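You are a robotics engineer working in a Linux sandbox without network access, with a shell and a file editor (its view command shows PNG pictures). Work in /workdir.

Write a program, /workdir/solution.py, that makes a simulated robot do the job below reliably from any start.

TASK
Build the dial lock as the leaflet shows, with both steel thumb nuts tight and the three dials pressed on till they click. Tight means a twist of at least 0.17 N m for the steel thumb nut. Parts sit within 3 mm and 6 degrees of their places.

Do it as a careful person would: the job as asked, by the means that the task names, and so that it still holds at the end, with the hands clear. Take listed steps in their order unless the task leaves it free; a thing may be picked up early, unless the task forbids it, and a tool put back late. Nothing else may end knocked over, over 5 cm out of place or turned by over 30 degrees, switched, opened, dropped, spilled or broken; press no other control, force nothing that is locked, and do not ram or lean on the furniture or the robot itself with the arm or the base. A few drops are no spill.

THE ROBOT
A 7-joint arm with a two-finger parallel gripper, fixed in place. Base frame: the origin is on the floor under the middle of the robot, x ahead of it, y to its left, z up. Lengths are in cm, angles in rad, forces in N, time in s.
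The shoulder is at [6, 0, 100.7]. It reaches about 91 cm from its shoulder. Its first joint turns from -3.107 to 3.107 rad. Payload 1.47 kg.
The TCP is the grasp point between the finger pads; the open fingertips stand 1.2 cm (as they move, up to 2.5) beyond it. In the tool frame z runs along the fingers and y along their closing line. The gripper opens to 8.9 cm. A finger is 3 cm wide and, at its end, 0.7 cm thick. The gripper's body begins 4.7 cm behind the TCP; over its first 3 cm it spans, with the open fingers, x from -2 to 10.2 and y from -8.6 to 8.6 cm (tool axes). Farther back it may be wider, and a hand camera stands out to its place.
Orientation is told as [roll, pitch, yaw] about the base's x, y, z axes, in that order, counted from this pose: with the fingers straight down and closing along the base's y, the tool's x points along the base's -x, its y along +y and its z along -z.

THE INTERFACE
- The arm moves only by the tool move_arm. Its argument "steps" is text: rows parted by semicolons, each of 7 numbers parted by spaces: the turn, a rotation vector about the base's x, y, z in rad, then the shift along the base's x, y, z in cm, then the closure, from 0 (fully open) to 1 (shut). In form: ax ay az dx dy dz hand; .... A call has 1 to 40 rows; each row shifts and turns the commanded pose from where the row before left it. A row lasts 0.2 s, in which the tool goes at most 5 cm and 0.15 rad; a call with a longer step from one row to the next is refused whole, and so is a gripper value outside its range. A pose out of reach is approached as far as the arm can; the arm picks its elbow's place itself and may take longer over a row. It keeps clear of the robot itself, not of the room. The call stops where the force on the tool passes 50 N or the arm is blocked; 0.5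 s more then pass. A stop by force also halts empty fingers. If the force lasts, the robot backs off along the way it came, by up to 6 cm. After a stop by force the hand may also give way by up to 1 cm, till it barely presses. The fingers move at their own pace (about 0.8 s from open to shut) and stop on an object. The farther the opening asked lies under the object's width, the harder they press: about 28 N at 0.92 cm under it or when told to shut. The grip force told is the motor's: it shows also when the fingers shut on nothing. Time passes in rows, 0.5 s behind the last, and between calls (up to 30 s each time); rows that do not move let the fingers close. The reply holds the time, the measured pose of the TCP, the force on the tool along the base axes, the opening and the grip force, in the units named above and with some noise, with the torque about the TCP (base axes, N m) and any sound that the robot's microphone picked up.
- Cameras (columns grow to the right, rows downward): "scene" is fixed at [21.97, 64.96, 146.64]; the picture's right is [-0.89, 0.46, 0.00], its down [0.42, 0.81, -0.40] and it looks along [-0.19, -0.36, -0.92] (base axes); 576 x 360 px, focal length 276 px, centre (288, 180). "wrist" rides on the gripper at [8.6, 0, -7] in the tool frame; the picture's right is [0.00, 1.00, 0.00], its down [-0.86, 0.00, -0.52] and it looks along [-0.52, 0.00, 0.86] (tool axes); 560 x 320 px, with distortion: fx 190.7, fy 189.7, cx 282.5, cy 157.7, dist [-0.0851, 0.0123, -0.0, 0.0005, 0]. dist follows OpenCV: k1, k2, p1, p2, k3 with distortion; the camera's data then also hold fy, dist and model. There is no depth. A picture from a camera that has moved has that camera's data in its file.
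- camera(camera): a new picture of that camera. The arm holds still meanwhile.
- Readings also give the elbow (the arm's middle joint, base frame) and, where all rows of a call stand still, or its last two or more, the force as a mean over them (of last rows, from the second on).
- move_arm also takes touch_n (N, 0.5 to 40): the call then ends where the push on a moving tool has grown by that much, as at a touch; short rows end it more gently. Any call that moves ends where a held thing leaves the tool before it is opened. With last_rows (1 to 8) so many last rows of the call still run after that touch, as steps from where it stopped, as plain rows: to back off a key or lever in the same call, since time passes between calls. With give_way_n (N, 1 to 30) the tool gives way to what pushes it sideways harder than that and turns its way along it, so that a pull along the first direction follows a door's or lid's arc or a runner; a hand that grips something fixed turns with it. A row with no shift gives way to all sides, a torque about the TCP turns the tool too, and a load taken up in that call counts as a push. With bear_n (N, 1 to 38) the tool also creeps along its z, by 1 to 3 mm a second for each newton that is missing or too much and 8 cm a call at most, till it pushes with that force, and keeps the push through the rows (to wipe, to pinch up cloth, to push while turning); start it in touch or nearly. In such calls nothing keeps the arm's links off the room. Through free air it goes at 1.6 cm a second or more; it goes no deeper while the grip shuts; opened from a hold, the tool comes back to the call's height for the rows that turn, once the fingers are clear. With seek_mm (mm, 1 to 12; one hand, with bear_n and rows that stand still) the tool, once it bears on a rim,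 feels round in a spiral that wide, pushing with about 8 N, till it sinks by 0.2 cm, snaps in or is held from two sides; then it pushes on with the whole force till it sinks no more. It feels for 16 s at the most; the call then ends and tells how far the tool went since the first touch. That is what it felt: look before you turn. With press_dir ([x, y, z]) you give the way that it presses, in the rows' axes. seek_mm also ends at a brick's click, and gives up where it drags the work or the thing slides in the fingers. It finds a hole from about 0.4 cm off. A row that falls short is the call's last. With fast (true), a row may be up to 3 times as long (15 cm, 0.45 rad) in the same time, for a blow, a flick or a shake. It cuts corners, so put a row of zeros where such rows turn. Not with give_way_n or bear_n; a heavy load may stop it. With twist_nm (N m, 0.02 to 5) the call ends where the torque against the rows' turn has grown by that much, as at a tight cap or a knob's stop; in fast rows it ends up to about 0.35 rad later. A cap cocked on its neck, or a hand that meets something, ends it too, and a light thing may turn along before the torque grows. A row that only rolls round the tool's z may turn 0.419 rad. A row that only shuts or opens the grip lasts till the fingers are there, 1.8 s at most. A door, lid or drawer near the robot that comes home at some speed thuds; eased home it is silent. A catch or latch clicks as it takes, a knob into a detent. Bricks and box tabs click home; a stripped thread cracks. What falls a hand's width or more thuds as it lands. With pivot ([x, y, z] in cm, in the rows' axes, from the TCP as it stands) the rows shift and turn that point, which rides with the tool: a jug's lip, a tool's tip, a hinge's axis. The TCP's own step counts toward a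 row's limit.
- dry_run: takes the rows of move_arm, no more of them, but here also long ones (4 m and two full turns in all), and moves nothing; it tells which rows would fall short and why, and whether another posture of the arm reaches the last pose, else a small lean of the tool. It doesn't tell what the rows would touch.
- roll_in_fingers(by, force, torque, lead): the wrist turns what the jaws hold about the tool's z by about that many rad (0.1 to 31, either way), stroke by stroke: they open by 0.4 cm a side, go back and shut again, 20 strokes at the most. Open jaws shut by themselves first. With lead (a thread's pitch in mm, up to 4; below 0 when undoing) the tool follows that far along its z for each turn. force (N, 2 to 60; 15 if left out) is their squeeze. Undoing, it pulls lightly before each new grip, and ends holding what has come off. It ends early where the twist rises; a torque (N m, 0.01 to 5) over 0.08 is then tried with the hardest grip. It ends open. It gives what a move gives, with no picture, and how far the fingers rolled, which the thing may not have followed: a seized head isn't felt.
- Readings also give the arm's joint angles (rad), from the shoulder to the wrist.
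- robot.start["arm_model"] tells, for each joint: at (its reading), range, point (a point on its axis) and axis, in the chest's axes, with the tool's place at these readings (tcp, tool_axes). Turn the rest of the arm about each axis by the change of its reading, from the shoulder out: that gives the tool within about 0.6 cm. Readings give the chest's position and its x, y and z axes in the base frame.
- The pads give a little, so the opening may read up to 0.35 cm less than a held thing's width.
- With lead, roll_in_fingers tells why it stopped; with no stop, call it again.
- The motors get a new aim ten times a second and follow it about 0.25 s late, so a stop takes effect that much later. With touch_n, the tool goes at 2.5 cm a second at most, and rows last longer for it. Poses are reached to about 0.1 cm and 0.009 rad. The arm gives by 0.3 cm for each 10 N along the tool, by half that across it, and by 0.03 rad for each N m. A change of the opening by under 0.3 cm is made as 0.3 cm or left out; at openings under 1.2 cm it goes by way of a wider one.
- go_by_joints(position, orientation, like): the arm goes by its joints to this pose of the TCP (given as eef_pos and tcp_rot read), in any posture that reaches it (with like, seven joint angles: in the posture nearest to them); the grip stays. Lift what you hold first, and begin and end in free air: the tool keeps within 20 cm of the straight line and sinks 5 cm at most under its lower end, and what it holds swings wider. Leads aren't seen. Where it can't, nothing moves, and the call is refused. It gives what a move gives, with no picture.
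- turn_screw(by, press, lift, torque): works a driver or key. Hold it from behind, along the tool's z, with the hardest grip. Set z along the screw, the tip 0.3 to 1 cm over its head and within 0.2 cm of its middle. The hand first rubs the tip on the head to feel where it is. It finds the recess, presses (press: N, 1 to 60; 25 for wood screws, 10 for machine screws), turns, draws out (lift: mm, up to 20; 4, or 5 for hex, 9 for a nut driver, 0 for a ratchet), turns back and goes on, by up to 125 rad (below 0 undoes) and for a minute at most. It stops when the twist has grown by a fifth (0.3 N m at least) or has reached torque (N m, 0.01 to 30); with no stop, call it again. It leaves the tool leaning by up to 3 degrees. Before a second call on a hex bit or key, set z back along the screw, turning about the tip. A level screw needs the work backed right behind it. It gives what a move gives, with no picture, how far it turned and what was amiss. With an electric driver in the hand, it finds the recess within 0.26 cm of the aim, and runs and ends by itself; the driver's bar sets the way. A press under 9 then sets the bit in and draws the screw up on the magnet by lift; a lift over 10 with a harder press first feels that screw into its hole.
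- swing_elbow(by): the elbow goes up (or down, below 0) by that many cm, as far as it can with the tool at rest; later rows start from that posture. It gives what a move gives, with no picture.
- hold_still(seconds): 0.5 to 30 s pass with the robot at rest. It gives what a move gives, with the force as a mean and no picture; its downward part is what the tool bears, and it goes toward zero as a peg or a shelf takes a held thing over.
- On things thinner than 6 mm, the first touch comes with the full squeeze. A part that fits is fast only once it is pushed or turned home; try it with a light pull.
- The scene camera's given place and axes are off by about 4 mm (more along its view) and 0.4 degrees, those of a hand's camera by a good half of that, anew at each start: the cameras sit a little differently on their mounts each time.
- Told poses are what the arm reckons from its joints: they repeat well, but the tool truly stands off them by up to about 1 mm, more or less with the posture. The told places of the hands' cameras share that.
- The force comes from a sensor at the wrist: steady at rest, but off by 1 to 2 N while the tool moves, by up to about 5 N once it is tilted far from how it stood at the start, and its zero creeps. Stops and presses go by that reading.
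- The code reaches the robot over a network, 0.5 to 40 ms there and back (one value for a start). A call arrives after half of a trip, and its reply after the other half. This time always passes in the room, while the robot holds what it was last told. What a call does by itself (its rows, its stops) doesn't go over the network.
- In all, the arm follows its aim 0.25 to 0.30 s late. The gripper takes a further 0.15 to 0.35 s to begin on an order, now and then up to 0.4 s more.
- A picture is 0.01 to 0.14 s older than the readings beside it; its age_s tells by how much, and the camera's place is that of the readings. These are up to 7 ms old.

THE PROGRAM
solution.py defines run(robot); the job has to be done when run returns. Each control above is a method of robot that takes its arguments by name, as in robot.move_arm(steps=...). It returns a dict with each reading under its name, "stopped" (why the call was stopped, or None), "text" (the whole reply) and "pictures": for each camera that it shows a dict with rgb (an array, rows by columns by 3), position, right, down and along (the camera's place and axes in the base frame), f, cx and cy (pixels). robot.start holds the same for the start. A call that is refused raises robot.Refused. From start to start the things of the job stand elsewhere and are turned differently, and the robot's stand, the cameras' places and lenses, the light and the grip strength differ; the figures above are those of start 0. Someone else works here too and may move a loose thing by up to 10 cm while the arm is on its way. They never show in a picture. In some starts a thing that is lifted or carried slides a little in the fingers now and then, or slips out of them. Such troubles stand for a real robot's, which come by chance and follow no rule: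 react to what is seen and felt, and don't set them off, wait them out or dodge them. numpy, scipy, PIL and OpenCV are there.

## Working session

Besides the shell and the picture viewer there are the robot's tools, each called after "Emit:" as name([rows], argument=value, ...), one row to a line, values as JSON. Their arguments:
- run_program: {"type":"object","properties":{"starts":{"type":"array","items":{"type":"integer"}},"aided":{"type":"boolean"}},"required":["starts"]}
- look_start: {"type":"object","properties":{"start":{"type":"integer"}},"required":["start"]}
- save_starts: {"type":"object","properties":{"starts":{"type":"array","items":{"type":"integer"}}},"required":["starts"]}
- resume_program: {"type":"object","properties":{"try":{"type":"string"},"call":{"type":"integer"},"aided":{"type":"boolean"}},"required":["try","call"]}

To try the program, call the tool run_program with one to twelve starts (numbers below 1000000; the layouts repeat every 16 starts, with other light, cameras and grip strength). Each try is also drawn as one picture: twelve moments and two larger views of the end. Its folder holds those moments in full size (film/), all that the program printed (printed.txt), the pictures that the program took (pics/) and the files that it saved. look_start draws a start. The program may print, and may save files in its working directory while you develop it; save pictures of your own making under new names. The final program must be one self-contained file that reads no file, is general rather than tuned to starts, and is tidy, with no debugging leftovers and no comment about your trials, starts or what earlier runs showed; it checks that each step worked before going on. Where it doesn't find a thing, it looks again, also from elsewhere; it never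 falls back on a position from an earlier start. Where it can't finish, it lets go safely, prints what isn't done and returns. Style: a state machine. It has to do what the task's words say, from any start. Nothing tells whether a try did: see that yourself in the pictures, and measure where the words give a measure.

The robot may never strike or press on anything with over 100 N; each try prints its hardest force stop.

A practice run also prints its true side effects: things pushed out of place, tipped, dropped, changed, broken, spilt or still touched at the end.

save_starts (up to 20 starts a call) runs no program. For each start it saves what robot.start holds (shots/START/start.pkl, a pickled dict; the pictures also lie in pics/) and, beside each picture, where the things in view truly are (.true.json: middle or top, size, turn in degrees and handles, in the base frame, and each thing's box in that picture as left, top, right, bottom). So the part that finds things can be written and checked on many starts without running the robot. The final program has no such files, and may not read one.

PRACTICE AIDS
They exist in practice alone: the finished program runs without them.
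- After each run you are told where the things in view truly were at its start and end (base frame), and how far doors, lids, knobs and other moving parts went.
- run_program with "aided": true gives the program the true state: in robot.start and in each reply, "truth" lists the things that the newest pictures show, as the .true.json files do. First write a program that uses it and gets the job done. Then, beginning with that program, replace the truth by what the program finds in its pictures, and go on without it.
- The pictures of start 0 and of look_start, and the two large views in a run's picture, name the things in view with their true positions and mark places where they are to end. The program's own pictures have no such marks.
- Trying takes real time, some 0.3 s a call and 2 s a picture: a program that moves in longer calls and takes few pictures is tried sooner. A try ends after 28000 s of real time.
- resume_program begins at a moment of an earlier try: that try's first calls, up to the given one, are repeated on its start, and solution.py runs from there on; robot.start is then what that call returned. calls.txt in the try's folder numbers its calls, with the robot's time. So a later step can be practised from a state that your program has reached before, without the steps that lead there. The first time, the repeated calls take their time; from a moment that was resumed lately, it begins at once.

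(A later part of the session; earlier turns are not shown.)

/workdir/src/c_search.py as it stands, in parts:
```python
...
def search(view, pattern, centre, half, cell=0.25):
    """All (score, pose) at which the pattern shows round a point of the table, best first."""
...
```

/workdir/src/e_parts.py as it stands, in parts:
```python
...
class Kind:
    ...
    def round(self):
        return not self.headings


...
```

```bash
cd /workdir && cat src/d_fit.py src/e_parts.py; sed -n 178,206p src/g_job.py
```

```text
# ---------------------------------------------------------------- measuring things by their edges

@dataclass
class Edge:
    """Points of a thing's edge, with normals, and the step that a colour makes along them."""
    points: np.ndarray
    normals: np.ndarray
    colour: str
    step: float
    depth: float = 0.0          # where the side faces the camera, the outline lies so much lower


def circle(radius, height, colour, step, depth=0.0):
    normals = along(np.linspace(0, 2 * np.pi, int(16 + 20 * radius), endpoint=False))
    return Edge(radius * normals + height * UP, normals, colour, step, depth)


def sides(length, width, height, colour, step, depth=0.0):
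    """The two long and the two short sides of a rectangle, as two edges."""
    long = corners(np.linspace(-1, 1, 40) * (length / 2 - 0.4), (-width / 2, width / 2), [height])
    short = corners((-length / 2, length / 2), np.linspace(-1, 1, 14) * (width / 2 - 0.25), [height])
    return [Edge(long, np.sign(long) * (0, 1, 0), colour, step, depth),
            Edge(short, np.sign(short) * (1, 0, 0), colour, step, depth)]


def trace(view, pose, edge, span):
    """How far along its normals an edge shows from where it is expected: (offset, found, seen)."""
    cell = 0.025
    offsets = np.arange(-round(span / cell) - 4, round(span / cell) + 5) * cell
    facing = ((pose.local(view.camera()[0]) - edge.points) * edge.normals).sum(axis=1) > 0
    outline = edge.points - edge.depth * facing[:, None] * UP
    line = outline[:, None] + offsets[:, None] * edge.normals[:, None]
    sideways = 0.06 * np.cross(UP, edge.normals)[:, None]
    points = pose.world(np.stack([line - sideways, line, line + sideways], axis=1))
    seen = view.sample("seen", points).min(axis=(1, 2)) > 0.5
    profile = view.sample(edge.colour, points).mean(axis=1)
    rise = ndimage.gaussian_filter1d(profile, 2.0, axis=1, order=1, mode="nearest") * 10 / edge.step
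    peak = rise[:, 4:-4].argmax(axis=1) + 4
    before, top, after = (rise[np.arange(len(peak)), peak + k] for k in (-1, 0, 1))
    found = seen & (top > 1) & (top >= before) & (top >= after)
    between = 0.5 * (after - before) / np.maximum(2 * top - before - after, 1e-6)
    return offsets[peak] + cell * np.clip(between, -0.5, 0.5), found, seen


def fit(view, pose, edges, spans=(0.5, 0.25, 0.15), turning=False):
    """The pose near a guess that suits the edges, and the share of the worst edge that agrees."""
    for span in spans:
        traces = [trace(view, pose, edge, span) for edge in edges]
        offsets, found, seen = (np.concatenate(column) for column in zip(*traces))
        points = np.concatenate([edge.points for edge in edges])
        normals = np.concatenate([edge.normals for edge in edges])
        which = np.concatenate([np.full(len(edge.points), k) for k, edge in enumerate(edges)])
        # unknowns: shift, turn, and how much wider each edge shows than it is
        rows = np.c_[normals[:, :2], np.cross(points, normals)[:, 2] * turning, np.eye(len(edges))[which]]
        prior = np.diag([1e-2, 1e-2, 1e-2] + [4.0] * len(edges))
        weights = found * 1.0
        for scale in (1.0, 0.5, 0.25, 0.25):
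            change = np.linalg.solve(rows.T * weights @ rows + prior, rows.T * weights @ offsets)
            misses = offsets - rows @ change
            weights = found / (1 + (misses / (scale * span)) ** 2) ** 2
        pose = Pose(pose.world((*change[:2], 0.0)), pose.yaw + change[2])
    agrees = found & (abs(misses) < 0.07) & (abs(change[3:][which]) < 0.12)
    shares = [agrees[which == k].sum() / max(seen[which == k].sum(), 0.4 * (which == k).sum())
              for k in range(len(edges))]
    note('fit', grow=change[3:], shares=shares)
    return pose, min(shares)


TRAY = sides(24.0, 5.8, 3.45, "warmth", 0.1)


def calibrate(views, lock):
    """The lock's pose and the camera's place on its mount, from views of the tray's rim."""
    mount = views[0].mount
    for span in (0.7, 0.3, 0.2):
        marks = []
        for view in views:
            for edge in TRAY:
                offsets, found, _ = trace(view, lock, edge, span)
                points, normals = edge.points[found], edge.normals[found]
                shown = lock.world(points + offsets[found, None] * normals)
                way = view.project(shown + 0.1 * np.cross(UP, normals) @ about_z(lock.yaw).T) - view.project(shown)
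                across = way[:, ::-1] * (1, -1) / np.linalg.norm(way, axis=1, keepdims=True)
                marks.append((view, points, normals, view.project(shown), across))

        def misses(x):
            pose = Pose(x[:3], x[3])
            return np.concatenate([
                ((view.project(pose.world(points + x[10] * normals), x[4:10]) - pixels) * across).sum(axis=1)
                for view, points, normals, pixels, across in marks])

        def costs(x):
            miss = misses(x) / (2.5 * span)
            return np.r_[2.5 * span * np.sign(miss) * np.sqrt(np.log1p(miss ** 2)),
                         (x[2] - TABLE) / 0.6, x[4:7] / 0.15, x[7:10] / 0.003, x[10] / 0.02]

        result = optimize.least_squares(costs, np.r_[lock.at, lock.yaw, mount, 0.0], x_scale="jac")
        lock = Pose(result.x[:3], result.x[3])
        mount[:] = result.x[4:10]
    expected = sum((view.sample("seen", lock.world(edge.points)) > 0.5).sum() for view in views for edge in TRAY)
    return lock, (abs(misses(result.x)) < 0.8).sum() / max(expected, 1)


# ---------------------------------------------------------------- the kit, as the leaflet shows it

@dataclass(eq=False)
class Kind:
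    """A sort of part: how it looks and how it is held."""
    name: str
    pattern: Pattern
    edges: list
    size: tuple                 # length, width, height
    grip: float                 # width between the pads
    tips: float                 # height of the fingertips over its underside
    headings: tuple = ()        # the tool's headings in the part's frame; any if empty
    rests: tuple = (0.0,)       # heights over the table at which it may lie
    strokes: tuple = ()         # if it has fallen over: the grip's heights before and after each righting stroke

    @property
    def round(self):
        return not self.headings


def wheel(name, pattern, rim_colour, rim_step, bore_colour):
    edges = [circle(1.7, 0.8, rim_colour, rim_step), circle(0.31, 2.6, bore_colour, 0.2)]
    return Kind(name + " code wheel", pattern, edges, (3.4, 3.4, 2.6), 1.55, 1.05)


RED = wheel("red", RED_DISC, "redness", -0.2, "redness")
WHITE = wheel("white", GREY_DISC, "blueness", -0.15, "light")
BLUE = wheel("blue", BLUE_DISC, "warmth", 0.2, "blueness")
BAR = Kind("locking bar", BRASS_ROD, sides(15.0, 1.0, 0.9, "brass", -0.1, 0.9), (15.0, 1.8, 3.2), 0.87, 1.45,
           headings=(0.0, np.pi, np.pi / 2))
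COVER = Kind("cover", DRAB_PLATE, sides(24.0, 5.8, 0.6, "warmth", 0.05, 0.6), (24.0, 5.8, 0.6), 5.8, -0.9,
             headings=(0.0, np.pi), rests=(1.4, 0.0))
NUT = Kind("steel thumb nut", GREY_DISC,
           [circle(1.22, 1.4, "warmth", 0.05), circle(0.31, 1.4, "blueness", 0.1)], (2.45, 2.45, 1.4), 2.4, 0.25)
DIAL = Kind("dial", GREY_DISC, [circle(1.53, 1.65, "warmth", 0.05)], (3.2, 3.2, 1.7), 3.15, 0.25)
WHEELS = (RED, WHITE, BLUE)
KINDS = WHEELS + (NUT, DIAL, BAR, COVER)
OUTLINES = {                    # as the parts stand out against the lock
    **{kind: kind.edges[:1] for kind in WHEELS}, BAR: BAR.edges, COVER: sides(24.0, 5.8, 0.6, "light", 0.1),
    NUT: [circle(1.22, 1.4, "light", -0.1)], DIAL: [circle(1.53, 1.65, "light", -0.1)]}


def on_side(kind, pattern, size, grip, stroke):
    """A part that has fallen toward its y. Its frame lies under the point that is gripped."""
    return Kind(kind.name, pattern, [], size, grip, max(stroke[0] - 0.7, 0.2), (np.pi / 2, -np.pi / 2),
                strokes=(stroke,))


def fallen_wheels(kind, colour):
    lying = shape_pattern(colour, 1.7, (3.2, 1.0, 0.0), (2.3, 1.7, 0.05), (1.3, 1.1, 1.55))
    rim = replace(kind.edges[0], points=kind.edges[0].points + 1.8 * UP)
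    return [replace(kind, edges=[rim], grip=3.35, tips=1.4, strokes=((2.2, 1.75), (1.7, 1.3))),
            on_side(kind, lying, (3.4, 4.6, 3.4), 3.35, (1.7, 1.3))]


UPTURNED_NUT = replace(NUT, strokes=((0.45, 1.3), (1.2, 1.05)))
FALLEN = {                      # how each part may lie after a fall
    RED: fallen_wheels(RED, "red"), WHITE: fallen_wheels(WHITE, "greyish"), BLUE: fallen_wheels(BLUE, "blue"),
    BAR: [on_side(BAR, shape_pattern("yellow", 0.7, (14.8, 0.9, -2.15), (0.8, 2.2, -0.55)),
                  (15.0, 5.4, 1.4), 0.87, (0.6, 1.4))],
    COVER: [],
    NUT: [on_side(NUT, shape_pattern("greyish", 1.4, (1.9, 1.0, 0.0), (1.1, 0.45, -0.72)),
                  (2.45, 1.9, 2.45), 2.4, (1.2, 1.05))],
    DIAL: [replace(DIAL, edges=[circle(1.58, 1.7, "warmth", 0.05), circle(0.31, 1.7, "light", 0.1)],
                   strokes=((0.85, 1.7), (1.6, 1.1))),
           on_side(DIAL, shape_pattern("greyish", 2.0, (2.6, 1.85, 0.0)), (3.2, 1.7, 3.2), 3.15, (1.6, 1.1))]}


@dataclass(eq=False)
class Step:
    """A part's place in the lock's frame. The heights are those of its underside."""
    kind: Kind
    x: float
    y: float
    entry: float                # above this it touches nothing
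    release: float              # it is lowered to here
    home: float                 # and ends here

    def __str__(self):
        return f"the {self.kind.name} at X = {self.x:+.1f} cm"


AXLES = (-5.5, 0.0, 5.5)
STEPS = ([Step(kind, x, 0.7, 5.9, 2.7, 2.2) for kind, x in zip(WHEELS, AXLES)]
         + [Step(BAR, 0.0, -2.03, 4.0, 2.35, 2.2), Step(COVER, 0.0, 0.0, 5.9, 4.5, 3.5)]
         + [Step(NUT, x, 0.0, 5.4, 4.8, 4.1) for x in (-10.4, 10.4)]
         + [Step(DIAL, x, 0.7, 5.9, 5.1, 4.85) for x in AXLES])


def notch_yaw(view, pose, kind):
    """The turn of a code wheel; its notch lies along its own y."""
    rim = kind.edges[0]
    angles = np.radians(np.arange(0, 360, 2))
    outside = view.sample(rim.colour, pose.at + 1.53 * along(angles) + rim.points[0] * UP) / rim.step
    return angles[ndimage.gaussian_filter1d(outside, 3, mode="wrap").argmax()] - np.pi / 2


def right_way_round(view, pose, colour, marks):
    """The pose, or its half turn, that has the marks of that colour at these points."""
    spots = np.array(marks)[:, None] + grid(0.1, 0.05).reshape(-1, 3)
    turns = [pose, Pose(pose.at, pose.yaw + np.pi)]
    shown = [view.sample(colour, turn.world(spots)).mean() for turn in turns]
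    note('way', shown=shown)
    return turns[int(np.argmax(shown))] if abs(shown[0] - shown[1]) > 0.25 else None


def measure(view, kind, guess, table):
    """The pose of a part near the guess, or None if it is not of that kind."""
    if not kind.edges:
        hits = search(view, kind.pattern, guess.at * FLAT + table * UP, 3.2, cell=0.1)
        note('lying', kind=kind.name, score=hits[0][0] if hits else 0.0, pose=hits[0][1] if hits else guess)
        return hits[0][1] if hits and hits[0][0] > 0.4 else None
    spans = (0.6, 0.3, 0.15) if kind.round else (0.9, 0.45, 0.2, 0.15)
    pose, share = max((fit(view, Pose(guess.at * FLAT + (table + rest) * UP, guess.yaw), kind.edges, spans,
                           turning=not kind.round) for rest in kind.rests), key=lambda result: result[1])
    note('measure', kind=kind.name, pose=pose, share=share)
    if share < 0.55:
        return None
    if kind in WHEELS:
        return Pose(pose.at, notch_yaw(view, pose, kind))
    if kind is BAR:
        return right_way_round(view, pose, "yellow", [(x, 0.72, 0.85) for x in (-5.5, 5.5)])
    if kind is COVER:
        return right_way_round(view, pose, "red", [(x, 2.65, 0.6) for x in AXLES])
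    if kind is DIAL:
        face = view.sample("light", pose.world(grid(0.7, 0.1) + 1.7 * UP))
        return pose if face.min() > 0.65 * np.median(face) else None
    return pose


class Chart:
    """What the pictures show of the table round the lock: where it is bare, and where it is built up."""
    HALF, CELL = 56.0, 0.5

    def __init__(self, lock):
        self.lock = lock
        self.points = lock.world(grid(self.HALF, self.CELL))
        self.bare = np.zeros(self.points.shape[:2], bool)
        self.wood = self.bare.copy()        # bare in any picture
        self.table = self.bare.copy()
        self.height = np.zeros(self.bare.shape)

    def add(self, view):
        wood = ndimage.binary_opening(view.sample("wood", self.points) > 0.5, np.ones((2, 2)))
        self.bare = np.where(view.sample("seen", self.points) > 0.5, wood, self.bare)
        self.wood |= wood
        labels, _ = ndimage.label(self.wood)
        top = labels == np.bincount(labels[labels > 0], minlength=1).argmax()
        hull = np.zeros(top.shape, np.uint8)
        cv2.fillConvexPoly(hull, cv2.convexHull(np.argwhere(top.T).astype(np.int32)), 1)
        self.table = ndimage.binary_erosion(hull, iterations=2)
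        # A wide thing on the table behind the lock is taken for a leaflet, which leans back from its foot.
        behind = self.lock.local(self.points)[..., 1] > 6.0
        wide = ndimage.maximum_filter(ndimage.minimum_filter(~top, 24), 24) & behind
        depth = np.cumsum(wide & self.table, axis=0) * self.CELL
        self.height = ndimage.maximum_filter(np.minimum(2.2 * depth, 27.0) * wide, 5)

    def cells(self, points):
        index = np.round((self.lock.local(points)[..., :2] + self.HALF) / self.CELL).astype(int)
        index = np.clip(index, 0, len(self.points) - 1)
        return index[..., 1], index[..., 0]

    def clears(self, stance, opening, heights=None):
        """Whether the hand keeps off the leaflets in this stance, or over the heights given."""
        points = stance.outline(opening)
        height = (self.height if heights is None else heights)[self.cells(points)]
        return bool(np.all((height == 0) | (points[:, 2] - self.lock.at[2] > height)))

    def skyline(self):
        """How high the leaflets, the lock and all other things on the table may be."""
        x, y, _ = np.moveaxis(grid(self.HALF, self.CELL), 2, 0)
        things = np.maximum(3.8 * (self.table & ~self.bare), 7.0 * box(25.0, 7.0)(x, y))
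        return np.maximum(self.height, ndimage.maximum_filter(things, 7))

    def room(self):
        """For each cell, the distance to the nearest thing or edge of the table."""
        return ndimage.distance_transform_edt(self.bare) * self.CELL

    def free_poses(self, near, length, turns):
        """Poses on bare table within easy reach, turned so from the way outward: roomy and near ones first."""
        room, reach = self.room(), apart(self.points, SHOULDER)
        spots = self.points[(room > 3.0) & (reach > 34) & (reach < 62)][::3]
        yaws = azimuth(spots.T)[:, None] + turns
        span = spots[:, None, None] + np.linspace(-0.5, 0.5, 7)[:, None] * length * along(yaws)[:, :, None]
        cost = apart(spots, near)[:, None] - 12 * np.minimum(room[self.cells(span)].min(axis=2), 6.0)
        for i, j in zip(*np.unravel_index(np.argsort(cost, axis=None, kind="stable"), cost.shape)):
            yield Pose(spots[i] * FLAT + self.lock.at[2] * UP, yaws[i, j])
            hits = search(view, CASE, ahead, 34.0, cell=0.3) if view else []
            best = max([best] + hits, key=lambda hit: hit[0])
            note('case', score=best[0], pose=best[1])
            if best[0] > 0.5:
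                break
        pose = best[1]
        if pose is None:
            raise Trouble("the lock's case was not found")
        facing = np.cos(pose.yaw + np.pi / 2 - azimuth(pose.at)) > 0
        self.lock = Pose(pose.at, wrap(pose.yaw if facing else pose.yaw + np.pi))
        self.chart = Chart(self.lock)
        for turn in (-0.55, 0.55, 0.0):
            self.note_sightings(self.survey_from(azimuth(pose.at) + turn, 36.0))
        note('chart', job=self)
        return self.measure_case

    def measure_case(self):
        """Views of the tray from opposite sides tell both its place and the camera's on its mount."""
        views = []
        for x, swing, tilt, height in [(-5.0, 1.57, LOOK_TILT, 19.0), (-8.0, 1.57, 0.0, 17.0),
                                       (0.0, 0.0, LOOK_TILT, 19.0), (0.0, 0.0, 0.0, 17.0),
                                       (8.0, -1.57, 0.0, 17.0), (5.0, -1.57, LOOK_TILT, 19.0)]:
            view = self.look_from(self.lock.world((x, 0.0, height)), [self.lock.yaw + np.pi / 2 + swing], [tilt])
            views += [view] if view else []
        self.lock, share = calibrate(views, self.lock)
        note('lock', pose=self.lock, share=share, mount=self.arm.mount, views=len(views))
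        if share < 0.6:
            raise Trouble("the lock's case could not be measured")
        return self.begin_step
```

```bash
cd /workdir && grep -n "" runs/029_start3/log.txt | grep -E "#6(4[0-9]|5[0-9])|#70[0-9]" | cut -c1-260; cat tools/build.py; cat tools/summ.py
```

```text
313:     #653 move_arm {} [32.54, -28.39, 77.97] F [0.2, 1.2, 1.1] w 0.0 | stopped in row 1: the force on the tool passed its limit at 50 N (the readings are from after the stop)
317:     #659 move_arm {'touch_n': 3.0} [42.36, -30.94, 76.77] F [0.5, 0.5, -0.1] w 2.36 | stopped in row 11: touch (line)
344:     #705 move_arm {} [56.67, -22.07, 77.85] F [0.6, 0.6, 0.8] w 0.0 | stopped in row 1: the held thing left the tool
346:     #707 move_arm {'touch_n': 5.0} [56.67, -22.07, 77.87] F [0.5, 1.0, 0.2] w 3.6 | stopped in row 3: touch (line)
import sys,glob,re
src=''.join(open(f).read() for f in sorted(glob.glob('/workdir/src/*.py')))
if sys.argv[1:]==['final']:
    src=''.join(l for l in src.splitlines(True) if not l.lstrip().startswith('note('))
    src=re.sub(r'\n{4,}','\n\n\n',src)
else:
    src+=open('/workdir/tools/hooks.py').read()
    for f in sys.argv[1:]: src+='\n'+open(f).read()
compile(src,'solution.py','exec'); open('/workdir/solution.py','w').write(src); print(len(src.splitlines()),'lines')
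import sys,re,glob,numpy as np
# compact anomaly report per run:  summ.py 019
for d in sorted(sum((glob.glob('/workdir/runs/%s*'%a) for a in sys.argv[1:]),[])):
    try: L=open(d+'/log.txt').read().split('\n')
    except Exception: continue
    ev=[];cur='';held=None;turns=[];push=[];picks=0
    for l in L:
        m=re.match(r'== \[(\d+) t\d+\] (\S+) (.*) (\d+)$',l)
        if m:
            n=m[1];cur=m[3].split(' ')[0 if 'wheel' in m[3] else -1]+m[4]
            if m[2]=='pick': picks+=1
            if m[2] not in ('unfold','find_case','measure_case','find_part','pick','insert','tighten','press','withdraw','bring_nearer','look_over','inspect'): ev.append('%s:%s@%s'%(m[2],cur,n))
        v=lambda: np.array(re.search(r'd=\[([^\]]*)\]',l)[1].split(),float)
        if l.startswith('   held') and 'TRUE' in l: held=v()
        if l.startswith('   over') and 'TRUE' in l and held is not None:
            t=int(l.split('tilt ')[-1])
            if np.linalg.norm(v()-held)>.22 or t>2: ev.append('SLID:%s@%s%s t%d'%(cur,n,np.round(v()-held,2).tolist(),t))
        if 'left the tool' in l: ev.append('LEFT')
        if 'seek_mm' in l: ev.append('seek:%s%s'%(cur,'' if 'it sank' in l else '(NO)'))
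        if l.startswith('   tight') and 'twist' in l: turns.append(round(float(re.search(r'turned=(\S+)',l)[1])/6.283,1))
        if l.startswith('   push'): push.append(int(float(re.search(r'force=\[([^\]]*)\]',l)[1].split()[2])))
        if l.startswith('   hover'):
            sh=float(re.search(r'share=(\S+)',l)[1])
            if sh<.45: ev.append('hover:%s %.2f'%(cur,sh))
        if l.startswith('   placed') and 'TRUE' in l and (int(l.split('tilt ')[-1])>2 or abs(v()[:2]).max()>.35): ev.append('PLACED:%s%s t%s'%(cur,v().tolist(),l.split('tilt ')[-1]))
        if 'stopped' in l and not any(k in l for k in ('touch','it sank','twist at the wrist','left the tool','seek_mm')): ev.append('STOP@'+l.split()[0]+l.split('|')[-1][:60])
        if 'heard' in l and 'snap' not in l: ev.append('HEARD@'+l.split()[0]+l.split('|')[-1][:30])
        if l.startswith('   placed'):
            sh=float(re.search(r'share=(\S+)',l)[1]); off=np.linalg.norm(np.array(re.search(r'off=\[([^\]]*)\]',l)[1].split(),float))
            if sh<.45 or off>.24: ev.append('check:%s %.2f %.2f'%(cur,sh,off))
        if 'Traceback' in l: ev.append('CRASH')
    out=[]
    for e in ev:
        if out and out[-1][0].split('@')[0]==e.split('@')[0]: out[-1][1]+=1
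        else: out.append([e,1])
    print(d.split('/')[-1],'picks',picks,'turns',turns,'push',push,'|',' '.join(e+('x%d'%k if k>1 else '') for e,k in out))
```

```bash
cd /workdir && sed -n 285,365p runs/029_start3/log.txt | cut -c1-240; cat tools/hooks.py; cat tools/topple.py
```

```text
   plan best=(1.702,Hold([-0.9   0.    1.23] turn 0 tilt 0.00 w 0.00),0.350,True) 
   hover moved=[0.    0.009 0.   ] share=0.936 turn=-0.002 
   held hold=Hold([-0.84  0.    1.23] turn 0 tilt 0.00 w 5.80)  TRUE black lock cover d=[-0.66 -0.02  1.04] yaw -92.0 tilt 0
   over hold=Hold([-0.84  0.    1.23] turn 0 tilt 0.00 w 5.80)  TRUE black lock cover d=[-0.73 -0.02  1.08] yaw -90.0 tilt 0
== [616 t1087] insert cover 6
     #617 move_arm {'touch_n': 4.0} [50.08, -10.32, 80.02] F [0.6, 0.7, -1.1] w 5.8 | stopped in row 21: touch (line)
   down left=0.184 
   sought left=0.184 found=False 
   placed share=0.929 off=[0.076 0.171 0.   ]  TRUE black lock cover d=[ 0.15 -0.05  3.69] yaw -90.0 tilt 0
## topple steel thumb nut 1
== [622 t1099] find_part steel thumb nut 5
   measure kind=dial pose=Pose([ 49.23 -26.13  74.11],0.0) share=0.978  TRUE number dial d=[-0.03 -0.07  0.69] yaw -71.0 tilt 0
== [624 t1102] find_part steel thumb nut 5
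   measure kind=dial pose=Pose([ 32.34 -39.86  74.11],0.0) share=1.000  TRUE number dial d=[-0.04 -0.04  0.69] yaw -66.0 tilt 0
== [626 t1104] find_part steel thumb nut 5
   measure kind=dial pose=Pose([ 33.05 -19.42  74.11],0.0) share=0.978  TRUE number dial d=[-0.05 -0.08  0.69] yaw -26.0 tilt 0
== [628 t1106] find_part steel thumb nut 5
   measure kind=steel thumb nut pose=Pose([ 57.31 -17.69  74.11],0.0) share=0.975  TRUE steel thumb nut d=[-0.11 -0.01  0.59] yaw 47.0 tilt 0
== [630 t1109] pick steel thumb nut 5
   plan best=(-0.594,Hold([0.   0.   2.74] turn 342 tilt 0.00 w 0.00),0.600,True) 
   hover moved=[-0.066 -0.031  0.   ] share=1.000 turn=0.000 
   felt width=2.450 
== [643 t1127] find_part steel thumb nut 5
== [645 t1129] find_part steel thumb nut 5
   measure kind=steel thumb nut pose=Pose([ 32.54 -28.43  74.11],0.0) share=1.000  TRUE steel thumb nut d=[-0.04 -0.07  0.59] yaw -19.0 tilt 0
== [647 t1132] pick steel thumb nut 5
   plan best=(-0.596,Hold([0.   0.   2.74] turn 312 tilt 0.00 w 0.00),0.600,True) 
   hover moved=[0.02  0.002 0.   ] share=1.000 turn=0.000 
     #653 move_arm {} [32.54, -28.39, 77.97] F [0.2, 1.2, 1.1] w 0.0 | stopped in row 1: the force on the tool passed its limit at 50 N (the readings are from after the stop)
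   felt width=0.000 
   held hold=Hold([-0.1  -0.    2.67] turn 312 tilt 0.00 w 2.36)  TRUE steel thumb nut d=[0.01 0.04 2.08] yaw -11.0 tilt 1
   spot pose=Pose([ 42.2 -30.8  74. ],-107.5) swing=0.400 
     #659 move_arm {'touch_n': 3.0} [42.36, -30.94, 76.77] F [0.5, 0.5, -0.1] w 2.36 | stopped in row 11: touch (line)
     #668 move_arm {'touch_n': 4.0} [43.17, -31.1, 76.83] F [-0.2, 0.8, 1.3] w 3.81 | stopped in row 20: touch (line)
   gripped width=2.390 high=0.944 
     #673 move_arm {'touch_n': 3.0} [40.47, -30.34, 76.57] F [1.7, 1.0, -1.7] w 2.36 | stopped in row 22: touch (line)
   tipped width=2.360 high=1.278 
## toppled
== [674 t1182] find_part steel thumb nut 5
     #676 swing_elbow {'by': 15.0} [37.51, -26.76, 83.88] F [1.0, 0.6, -1.0] w 8.87 | out of reach, approached as far as the arm can: row 1
     #679 swing_elbow {'by': 15.0} [37.26, -27.03, 83.89] F [1.1, 0.9, -0.8] w 8.87 | out of reach, approached as far as the arm can: row 1
   lying kind=steel thumb nut score=0.823 pose=Pose([ 41.8  -31.15  74.11],73.3) 
== [680 t1189] pick steel thumb nut 5
   plan best=(0.943,Hold([0.   0.   2.99] turn -90 tilt 0.00 w 0.00),0.600,False) 
     #682 swing_elbow {'by': 15.0} [41.79, -31.14, 81.24] F [0.5, 0.5, -0.3] w 3.56 | out of reach, approached as far as the arm can: row 1
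   held hold=Hold([ 0.04 -0.    2.93] turn -90 tilt 0.00 w 2.48)  TRUE steel thumb nut d=[ 0.25 -0.02  1.84] yaw 73.0 tilt 90
== [685 t1197] bring_nearer steel thumb nut 5
   spot pose=Pose([ 35.2 -29.3  74. ],-89.3) swing=0.800 
== [685 t1197] set_down steel thumb nut 5
     #687 swing_elbow {'by': 15.0} [40.08, -30.65, 84.8] F [0.7, 0.7, -0.5] w 2.48 | out of reach, approached as far as the arm can: row 1
     #689 swing_elbow {'by': 15.0} [38.06, -30.13, 84.79] F [0.4, 0.5, -0.7] w 2.48 | out of reach, approached as far as the arm can: row 1
     #690 move_arm {} [36.01, -29.56, 84.77] F [0.5, 0.6, -0.4] w 0.0 | stopped in row 8: the held thing left the tool
== [690 t1206] dropped steel thumb nut 5
   dropped 
== [694 t1212] find_part steel thumb nut 5
   measure kind=steel thumb nut pose=Pose([ 56.21 -21.91  74.11],0.0) share=0.850  TRUE steel thumb nut d=[-0.01 -0.09  0.59] yaw 55.0 tilt 0
== [696 t1215] pick steel thumb nut 5
   plan best=(-0.344,Hold([-0.45  0.    2.74] turn 352 tilt 0.00 w 0.00),0.600,True) 
   hover moved=[-0.068  0.02   0.   ] share=1.000 turn=0.000 
     #705 move_arm {} [56.67, -22.07, 77.85] F [0.6, 0.6, 0.8] w 0.0 | stopped in row 1: the held thing left the tool
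   felt width=0.000 
     #707 move_arm {'touch_n': 5.0} [56.67, -22.07, 77.87] F [0.5, 1.0, 0.2] w 3.6 | stopped in row 3: touch (line)
== [708 t1231] find_part steel thumb nut 5
   measure kind=steel thumb nut pose=Pose([ 56.12 -24.27  74.11],0.0) share=1.000  TRUE steel thumb nut d=[-0.12 -0.03  0.59] yaw 66.0 tilt 0
== [712 t1235] pick steel thumb nut 5
   plan best=(-0.594,Hold([0.   0.   2.74] turn 333 tilt 0.00 w 0.00),0.600,True) 
   hover moved=[-0.013  0.008  0.   ] share=0.975 turn=0.000 
   felt width=2.480 
   held hold=Hold([ 0.01 -0.    2.72] turn 333 tilt 0.00 w 2.48)  TRUE steel thumb nut d=[-0.08  0.05  2.13] yaw 66.0 tilt 0
   over hold=Hold([ 0.01 -0.    2.72] turn 90 tilt 0.00 w 2.48)  TRUE steel thumb nut d=[-0.05  0.06  2.1 ] yaw 94.0 tilt 0
== [727 t1256] insert steel thumb nut 5
     #728 move_arm {'touch_n': 4.0} [50.07, 0.92, 81.56] F [1.1, 0.2, -1.8] w 2.48 | stopped in row 16: touch (line)
   down left=-0.070 
   sought left=-0.070 found=False 
== [729 t1261] tighten steel thumb nut 5
     #732 roll_in_fingers {'by': 18.84955592153876, 'force': 15, 'torque': 0.25, 'lead': np.float64(1.0)} [50.01, 0.91, 81.14] F [0.5, 0.7, -0.3] w 3.72 | fingers rolled: 18.5
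   tight turned=18.500 text=None 
     #738 roll_in_fingers {'by': 18.84955592153876, 'force': 15, 'torque': 0.25, 'lead': np.float64(1.0)} [50.03, 0.88, 81.15] F [0.5, 0.8, -0.2] w 3.81 | fingers rolled: 18.5
   tight turned=37.000 text=None 
     #744 roll_in_fingers {'by': 18.84955592153876, 'force': 15, 'torque': 0.25, 'lead': np.float64(1.0)} [50.0, 0.96, 81.3] F [0.0, 0.7, -0.4] w 3.6 | fingers rolled: 2.374 / stopped: the twist at the wrist rose to the torque asked for
   tight turned=39.374 text=the twist at the wrist rose to the torque asked for 


# ======== dev hooks
import pickle as _pk, traceback as _tb
_S = {'n': 0, 'truth': {}, 'rec': [], 'robot': None}
np.set_printoptions(precision=3, suppress=True, linewidth=250)
def _log(*a):
    with open('log.txt', 'a') as f: print(*a, file=f)
def _fmt(v):
    if isinstance(v, Pose) and 0: pass
    if isinstance(v, Pose): return 'Pose(%s,%.1f)' % (np.round(v.at, 2), np.degrees(wrap(v.yaw)))
    if isinstance(v, Hold): return 'Hold(%s turn %.0f tilt %.2f w %.2f)' % (np.round(v.offset, 2), np.degrees(v.turn), v.tilt, v.width)
    if isinstance(v, (View, Job, Arm)): return ''
    if isinstance(v, (tuple, list)): return '(' + ','.join(_fmt(x) for x in v) + ')'
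    if isinstance(v, (float, np.floating)): return '%.3f' % v
    return str(v)
def note(tag, **kw):
    if tag == 'look':
        a = kw['arm']; _S['rec'].append(dict(n=_S['n'], at=a.at, axes=a.axes, opening=a.opening, mount=a.mount.copy(), truth=_S.get('last'), state=_S.get('state'), notes=[]))
        return
    if tag == 'state':
        j = kw['job']; _S['state'] = (kw['name'], j.steps[0].kind.name if j.steps else '', len(j.steps)); _S['job'] = j
        
        if kw['name'] not in ('begin_step','let_go','check','bring'): _log('== [%d t%.0f]' % (_S['n'], j.arm.reply['time']), *_S['state'])
        return
    if tag == 'chart':
        j = kw['job']; c = j.chart
        cv2.imwrite('chart.png', cv2.resize(np.dstack([c.bare * 200, c.table * 90, (c.height>0)*60+c.height * 7]).astype(np.uint8)[::-1],None,fx=2,fy=2,interpolation=0))
        _log('  sightings', [(s.pattern.terms[0][0], *np.round(j.lock.local(s.pose.at)[:2]).astype(int).tolist(), round(float(s.score), 2)) for s in j.sightings]); return
    if _S['rec']:
        _S['rec'][-1]['notes'].append((tag, {k: ((v.at, v.yaw) if isinstance(v, Pose) else (v.kind.name, v.offset, v.turn, v.tilt, v.width) if isinstance(v, Hold) else v)
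                                              for k, v in kw.items() if isinstance(v, (Pose, Hold, float, int, str, np.ndarray))}))
    extra = ''
    if _S.get('last') and tag in ('measure', 'held', 'over', 'placed', 'slid'):
        j = _S['job']; ref = kw['pose'].at if tag == 'measure' else j.seat(0).at if tag == 'placed' else j.arm.at
        T = [t for t in _S['last'] if 'rest' not in t['name']]
        if T and not (tag == 'measure' and kw['share'] < .55):
            key = j.step.kind.name.split()[-1]; T = [t for t in T if tag == 'measure' or t['name'].endswith(key)] or T
            t = min(T, key=lambda t: apart(np.array(t['centre']), ref)); c = np.array(t['centre'])
            if tag == 'measure': d = kw['pose'].local(c)
            elif tag == 'placed': d = j.lock.local(c) - (j.step.x, j.step.y, 0)
            else: d = (c - j.arm.at) @ j.arm.axes
            extra = ' TRUE %s d=%s yaw %s tilt %s' % (t['name'], np.round(d, 2), t['yaw'], t['tilt'])
    if tag == 'measure' and kw['share'] < .4: return
    if tag == 'push' and 'snap' not in _S['job'].arm.heard and kw['force'][2] < 40: return
    if tag != 'fit' or _S.get('fits'): _log('  ', tag, *('%s=%s' % (k, _fmt(v)) for k, v in kw.items() if _fmt(v)), extra)
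class _Proxy:
    def __init__(s, r): s._r = r; s.start = r.start; s.Refused = r.Refused
    def __getattr__(s, name):
        f = getattr(s._r, name)
        def call(**kw):
            _S['n'] += 1; o = f(**kw)
            if name == 'camera': _S['last'] = o.get('truth')
            elif 'eef_pos' in o:
                with open('joints.txt', 'a') as jf: print(_S['n'], name[:5], _S['state'][0], _S['state'][2], 't%.1f r %.2f z %.2f az %.3f' % (o['time'], apart(np.array(o['eef_pos']), SHOULDER), o['eef_pos'][2], azimuth(o['eef_pos'])), np.round(o['joint angles'], 2), np.round(o['elbow']), file=jf)
                if _S['n'] > _S.get('max', 1e9): raise SystemExit
                txt = ' / '.join(l for l in o['text'].split('\n') if l.startswith(('stopped', 'out of reach', 'heard', 'the tool went', 'fingers rolled')) or ':' not in l)
                if txt: _log('     #%d' % _S['n'], name, {k: v for k, v in kw.items() if k != 'steps'}, o.get('eef_pos'), 'F', o.get('force'), 'w', o.get('width'), '|', txt.replace('; the commanded pose is now the measured one', '').replace("; the commanded pose now lies on the row's line, as far along as the tool got", ' (line)').replace('the force on the tool changed by as much as was asked', 'touch'))
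            return o
        return call
_run = run
def run(robot):
    try: _run(_Proxy(robot))
    except Exception: _log(_tb.format_exc()); raise
    finally: _pk.dump(_S['rec'], open('rec.pkl', 'wb'))
# dev: before chosen steps, topple the part with the righting strokes (in reverse), then let the job recover
PLAN={14:{10:1,7:1,5:2,4:1,3:2,2:1}}
_begin=Job.begin_step
def _topple(j,count):
    kind=j.step.kind; s=j.find_part; _log('## topple',kind.name,count)
    while s.__name__ not in ('bring','bring_nearer'): note('state',name=s.__name__,job=j); s=s()
    if kind in WHEELS: k=replace(kind,grip=3.35,strokes=((0.45,1.75),(1.7,2.2))[:count])
    elif kind is NUT: k=replace(kind,strokes=((0.95,1.3),(1.2,0.65))[:count])
    elif kind is DIAL: k=replace(kind,strokes=((0.85,1.7),(1.6,1.1))[:count])
    else: k=replace(kind,strokes=((1.9,0.6),))
    if kind is BAR and count==2: j.hold.turn=j.hold.turn
    j.hold.kind=k; j.bring_nearer(); j.set_down()
    if kind is BAR and count==2: j.part=Pose(j.part.at,j.part.yaw)
    j.arm.open_to(k.grip+1.4); j.stand_up(); _log('## toppled')
def _begin_step(j):
    s=_begin(j); n=TOPPLE.get(len(j.steps))
    if n: _topple(j,n); j.attempts=0
    return s
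_begin_step.__name__='begin_step'; Job.begin_step=_begin_step
TOPPLE={10:1,8:2,7:1,5:1,4:2,3:2,2:1}
```

```bash
cd /workdir && cat > tools/slips.py <<'E'
import re,glob,numpy as np,sys
tot=0
for d in sorted(sum((glob.glob('/workdir/runs/%s*'%a) for a in sys.argv[1:]),[])):
    try: L=open(d+'/log.txt').read().split('\n')
    except Exception: continue
    lock=None;part=None;st=''
    for l in L:
        m=re.search(r'lock pose=Pose\(\[([^\]]*)\],([-\d.]+)',l)
        if m: lock=np.array(m[1].split(),float);yaw=np.radians(float(m[2]))
        m=re.search(r'(?:measure|lying) .*pose=Pose\(\[([^\]]*)\]',l)
        if m: part=np.array(m[1].split(),float)
        if l.startswith('=='): st=l
        if l.startswith('   held'): tot+=1
        if 'left the tool' in l and lock is not None:
            p=np.array(re.search(r'\[([^\]]*)\] F',l)[1].split(','),float); q=p-lock
            c,s=np.cos(yaw),np.sin(yaw)
            print(d.split('/')[-1],st[3:].split('] ')[1],'| in lock',np.round([c*q[0]+s*q[1],-s*q[0]+c*q[1],q[2]],1),'from part %.1f'%np.linalg.norm((p-part)[:2]), l.split('|')[-1][:20])
print('holds',tot)
E
python3 tools/slips.py 01 02
```

```text
016_start4 pick steel thumb nut 4 | in lock [17.5  3.5 10.3] from part 4.2  stopped in row 4: t
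016_start4 pick steel thumb nut 4 | in lock [14.1  1.9 10.2] from part 8.2  stopped in row 5: t
016_start4 set_down dial 2 | in lock [22.7  8.8 10.5] from part 11.0  stopped in row 5: t
019_start2 pick blue code wheel 8 | in lock [-10.6   7.8  11.4] from part 2.5  stopped in row 7: t
020_start12 pick steel thumb nut 4 | in lock [ 29.1 -15.4  10.6] from part 0.3  stopped in row 5: t
020_start15 pick red code wheel 10 | in lock [-27.2  -5.   12.2] from part 4.0  stopped in row 9: t
025_start9 pick blue code wheel 8 | in lock [-17.3  -0.   11.2] from part 6.1  stopped in row 8: t
029_start3 pick blue code wheel 8 | in lock [-11.    2.5  11.2] from part 18.9  stopped in row 14: 
029_start3 pick locking bar 7 | in lock [-23.6   7.7  11.8] from part 2.5  stopped in row 6: t
029_start3 set_down steel thumb nut 5 | in lock [ 20.1 -14.   10.7] from part 6.0  stopped in row 8: t
029_start3 pick steel thumb nut 5 | in lock [12.6  6.6  3.7] from part 0.5  stopped in row 1: t
holds 302
```

```bash
cd /workdir && awk '/topple dial 1/{f=1} f' runs/029_start5/log.txt | grep -v swing_elbow | head -60 | cut -c1-200; echo; awk '/topple dial 1/{f=1} f' runs/029_start3/log.txt | grep -v swing_elbow | grep -E "gripped|tipped|lying|held|##|measure kind=dial" | head -40 | cut -c1-200
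```

```text
## topple dial 1
== [734 t1555] find_part dial 2
   measure kind=dial pose=Pose([36.69 22.27 74.03],0.0) share=1.000  TRUE number dial d=[0.01 0.03 0.77] yaw 119.0 tilt 0
== [736 t1558] pick dial 2
   plan best=(-0.584,Hold([0.   0.   2.71] turn 38 tilt 0.00 w 0.00),0.600,True) 
   hover moved=[0.062 0.08  0.   ] share=1.000 turn=0.000 
   held hold=Hold([-0.04  0.    2.75] turn 38 tilt 0.00 w 3.16)  TRUE number dial d=[-0.02 -0.    1.88] yaw 119.0 tilt 0
   spot pose=Pose([42.37 17.05 74.  ],-42.0) swing=0.400 
     #748 move_arm {'touch_n': 3.0} [42.42, 17.12, 76.77] F [-0.7, 0.2, 0.4] w 3.16 | stopped in row 13: touch (line)
     #757 move_arm {'touch_n': 4.0} [42.78, 17.37, 76.75] F [-0.8, 0.3, 0.6] w 4.36 | stopped in row 21: touch (line)
   gripped width=3.160 high=0.853 
     #761 move_arm {'touch_n': 3.0} [41.12, 15.64, 76.53] F [-0.6, 0.2, 0.3] w 3.16 | stopped in row 18: touch (line)
   tipped width=3.160 high=1.654 
## toppled
== [762 t1602] find_part dial 2
   measure kind=dial pose=Pose([58.91 25.13 74.03],0.0) share=1.000  TRUE number dial d=[-0.01  0.07  0.77] yaw -27.0 tilt 180
   measure kind=dial pose=Pose([58.91 25.13 74.03],0.0) share=1.000  TRUE number dial d=[-0.01  0.07  0.77] yaw -27.0 tilt 180
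== [766 t1607] pick dial 2
   plan best=(0.904,Hold([0.   0.   2.71] turn 28 tilt 0.00 w 0.00),0.600,False) 
   hover moved=[-0.062  0.044  0.   ] share=1.000 turn=0.000 
   held hold=Hold([0.02 0.   2.66] turn 28 tilt 0.00 w 3.20)  TRUE number dial d=[ 0.05 -0.03  1.79] yaw -27.0 tilt 180
== [773 t1616] bring_nearer dial 2
   spot pose=Pose([53.68 19.88 74.  ],-21.5) swing=0.800 
== [773 t1616] set_down dial 2
     #775 move_arm {'touch_n': 3.0} [53.65, 19.89, 76.67] F [-0.6, 0.1, 0.2] w 3.2 | stopped in row 12: touch (line)
== [776 t1623] stand_up dial 2
     #783 move_arm {'touch_n': 4.0} [53.95, 20.38, 76.72] F [-0.7, 0.8, 0.6] w 4.36 | stopped in row 21: touch (line)
   gripped width=3.200 high=0.813 
     #788 move_arm {'touch_n': 3.0} [52.98, 18.07, 76.53] F [-0.4, 0.4, -0.2] w 3.2 | stopped in row 18: touch (line)
   tipped width=3.200 high=1.654 
     #796 move_arm {'touch_n': 4.0} [54.19, 21.07, 76.7] F [-0.7, 0.6, 0.5] w 4.48 | stopped in row 16: touch (line)
   gripped width=3.160 high=1.573 
     #801 move_arm {'touch_n': 3.0} [53.33, 18.87, 76.96] F [-0.2, 0.2, -0.3] w 3.16 | stopped in row 20: touch (line)
   tipped width=3.160 high=1.484 
== [802 t1678] find_part dial 2
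   lying kind=dial score=0.877 pose=Pose([42.12 17.2  74.03],137.5) 
== [808 t1685] pick dial 2
   plan best=(0.938,Hold([0.   0.   3.36] turn -90 tilt 0.00 w 0.00),0.600,False) 
   held hold=Hold([0.02 0.   3.33] turn -90 tilt 0.00 w 3.20)  TRUE number dial d=[-0.   -0.    1.76] yaw 138.0 tilt 86
== [814 t1694] bring_nearer dial 2
   spot pose=Pose([37.07 23.06 74.  ],-122.2) swing=-1.200 
== [814 t1694] set_down dial 2
     #818 move_arm {'touch_n': 3.0} [37.03, 23.12, 77.38] F [-0.8, 0.3, -0.3] w 3.2 | stopped in row 20: touch (line)
== [819 t1707] stand_up dial 2
     #829 move_arm {'touch_n': 4.0} [38.15, 22.38, 76.73] F [0.0, 0.4, -0.1] w 4.4 | stopped in row 16: touch (line)
   gripped width=3.200 high=1.573 
     #833 move_arm {'touch_n': 3.0} [36.19, 23.61, 76.55] F [-1.1, 1.4, 0.2] w 3.2 | stopped in row 23: touch (line)
   tipped width=3.200 high=1.074 
== [834 t1738] find_part dial 2
   measure kind=dial pose=Pose([53.61 19.72 74.03],0.0) share=0.935  TRUE number dial d=[ 0.09 -0.02  0.77] yaw -55.0 tilt 0
== [839 t1744] pick dial 2
   plan best=(-0.587,Hold([0.   0.   2.71] turn 22 tilt 0.00 w 0.00),0.600,True) 
   hover moved=[0.061 0.074 0.   ] share=0.978 turn=0.000 
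   held hold=Hold([-0.01 -0.    2.72] turn 22 tilt 0.00 w 3.12)  TRUE number dial d=[0.06 0.03 1.85] yaw -55.0 tilt 0
   over hold=Hold([-0.01 -0.    2.72] turn 90 tilt 0.00 w 3.12)  TRUE number dial d=[0.06 0.02 1.86] yaw -33.0 tilt 0
== [856 t1767] insert dial 2
     #857 move_arm {'touch_n': 4.0} [42.55, 43.29, 82.59] F [-0.4, 0.6, -0.4] w 3.12 | stopped in row 15: touch (line)
   down left=0.740 
     #858 move_arm {'bear_n': 8.0, 'seek_mm': 3} [42.54, 43.2, 81.73] F [-1.1, 1.1, 1.0] w 3.12 | the tool went since the first touch: [0.0, -0.12, 0.01] / stopped in row 3: it sank and bears again, o
   sought left=-0.120 found=True 

## topple dial 1
   measure kind=dial pose=Pose([ 33.06 -19.4   74.11],0.0) share=0.978  TRUE number dial d=[-0.06 -0.1   0.69] yaw -26.0 tilt 0
   held hold=Hold([ 0.   -0.    2.77] turn 322 tilt 0.00 w 3.16)  TRUE number dial d=[-0.04 -0.02  1.98] yaw -26.0 tilt 0
   gripped width=3.160 high=0.843 
   tipped width=3.160 high=1.664 
## toppled
   measure kind=dial pose=Pose([ 43.57 -31.29  74.11],0.0) share=1.000  TRUE number dial d=[-0.07 -0.01  0.69] yaw 171.0 tilt 180
   measure kind=dial pose=Pose([ 43.57 -31.29  74.11],0.0) share=1.000  TRUE number dial d=[-0.07 -0.01  0.69] yaw 171.0 tilt 180
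   held hold=Hold([ 0.03 -0.    2.68] turn 322 tilt 0.00 w 3.16)  TRUE number dial d=[-0.02  0.    1.89] yaw 172.0 tilt 180
   gripped width=3.130 high=0.843 
   tipped width=3.130 high=1.714 
   gripped width=3.160 high=1.593 
   tipped width=3.160 high=1.434 
   lying kind=dial score=0.888 pose=Pose([ 33.05 -26.6   74.11],-112.5) 
   held hold=Hold([-0.02  0.    3.37] turn 90 tilt 0.00 w 3.16)  TRUE number dial d=[-0.11 -0.05  1.88] yaw 68.0 tilt 90
   gripped width=3.160 high=1.603 
   tipped width=3.160 high=1.194 
   measure kind=dial pose=Pose([ 43.63 -38.79  74.11],0.0) share=0.957  TRUE number dial d=[-0.03 -0.01  0.69] yaw -22.0 tilt 0
   held hold=Hold([-0.01  0.    2.77] turn 312 tilt 0.00 w 3.16)  TRUE number dial d=[-0.03  0.07  1.98] yaw -22.0 tilt 0
   measure kind=dial pose=Pose([ 35.63 -33.77  74.11],0.0) share=1.000  TRUE number dial d=[-0.03 -0.03  0.69] yaw 165.0 tilt 180
   measure kind=dial pose=Pose([ 35.63 -33.77  74.11],0.0) share=1.000  TRUE number dial d=[-0.03 -0.03  0.69] yaw 165.0 tilt 180
   held hold=Hold([0.   0.   2.74] turn 312 tilt 0.00 w 3.13)  TRUE number dial d=[0.   0.06 1.95] yaw 166.0 tilt 180
   gripped width=3.130 high=0.853 
   tipped width=3.130 high=1.674 
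   gripped width=3.130 high=1.583 
   tipped width=3.130 high=1.344 
   measure kind=dial pose=Pose([ 35.66 -26.23  74.11],0.0) share=1.000  TRUE number dial d=[-0.06 -0.07  0.69] yaw -52.0 tilt 0
   held hold=Hold([-0.05 -0.    2.67] turn 318 tilt 0.00 w 3.16)  TRUE number dial d=[0.02 0.02 1.88] yaw -52.0 tilt 0
     #1161 move_arm {'bear_n': 8.0, 'seek_mm': 3} [50.67, -15.02, 81.71] F [1.2, 1.2, 0.7] w 3.16 | the tool went since the first touch: [-0.1, -0.03, 0.0] / stopped in row 3: it sank and bears again,
```

```bash
cd /workdir && for r in 020_start12 029_start5 029_start3 027* 028*; do for f in runs/$r/log.txt; do echo $f; grep -A3 -E "measure kind=steel.*tilt 180" $f | grep -E "measure|hover|felt" | cut -c1-170; grep -A5 -E "measure kind=steel.*tilt 180" $f | grep felt; done; done; cat tools/rec.py; cat tools/crop.py
```

```text
runs/020_start12/log.txt
   measure kind=steel thumb nut pose=Pose([58.37 -6.78 74.  ],0.0) share=1.000  TRUE steel thumb nut d=[-0.07 -0.02  0.7 ] yaw -112.0 tilt 180
   hover moved=[ 0.229 -0.005  0.   ] share=1.000 turn=0.000 
runs/029_start5/log.txt
runs/029_start3/log.txt
runs/027_start14/log.txt
runs/028_start14/log.txt
   measure kind=steel thumb nut pose=Pose([ 59.06 -16.41  74.06],0.0) share=1.000  TRUE steel thumb nut d=[0.04 0.01 0.64] yaw 61.0 tilt 180
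   hover moved=[ 0.282 -0.064  0.   ] share=1.000 turn=0.000 
   measure kind=steel thumb nut pose=Pose([ 59.09 -16.4   74.06],0.0) share=1.000  TRUE steel thumb nut d=[0.01 0.   0.64] yaw 61.0 tilt 180
   hover moved=[ 0.262 -0.094  0.   ] share=1.000 turn=0.000 
   measure kind=steel thumb nut pose=Pose([ 59.09 -16.4   74.06],0.0) share=1.000  TRUE steel thumb nut d=[0.01 0.   0.64] yaw 61.0 tilt 180
   hover moved=[ 0.216 -0.08   0.   ] share=1.000 turn=0.000 
   felt width=1.370 
import sys,glob,pickle,numpy as np
sys.path.insert(0,'/workdir/tools')
from ds import lib,pic
def load(run):
    R=pickle.load(open('/workdir/runs/%s/rec.pkl'%run,'rb'))
    F=sorted(glob.glob('/workdir/runs/%s/pics/*wrist.png'%run),key=lambda f:int(f.split('/')[-1].split('_')[0]))
    F=F[len(F)-len(R):]
    for r,f in zip(R,F): r['file']=f
    return R
def view(L,r): return L.View(pic(r['file']),r['mount'],r['at'],r['axes'],r['opening'])
import sys; sys.path.insert(0,'/workdir/tools')
from rec import *
import cv2
def crop(L,r,c,half=2.8,size=240):
    v=view(L,r); im=cv2.imread(r['file']); p=v.project(np.array(c,float))
    d=np.linalg.norm(v.camera()[0]-c); h=half*190/d
    M=np.array([[2*h/size,0,p[0]-h],[0,2*h/size,p[1]-h]])
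    return cv2.warpAffine(im,M,(size,size),flags=cv2.INTER_CUBIC|cv2.WARP_INVERSE_MAP),p,d
def sheet(ims,cols,out='/workdir/view/a.png'):
    ims=list(ims)
    while len(ims)%cols: ims.append(ims[0]*0)
    cv2.imwrite(out,np.vstack([np.hstack(ims[i:i+cols]) for i in range(0,len(ims),cols)]))
def label(im,s): cv2.putText(im,s,(3,14),0,0.45,(0,255,0),1); return im
```

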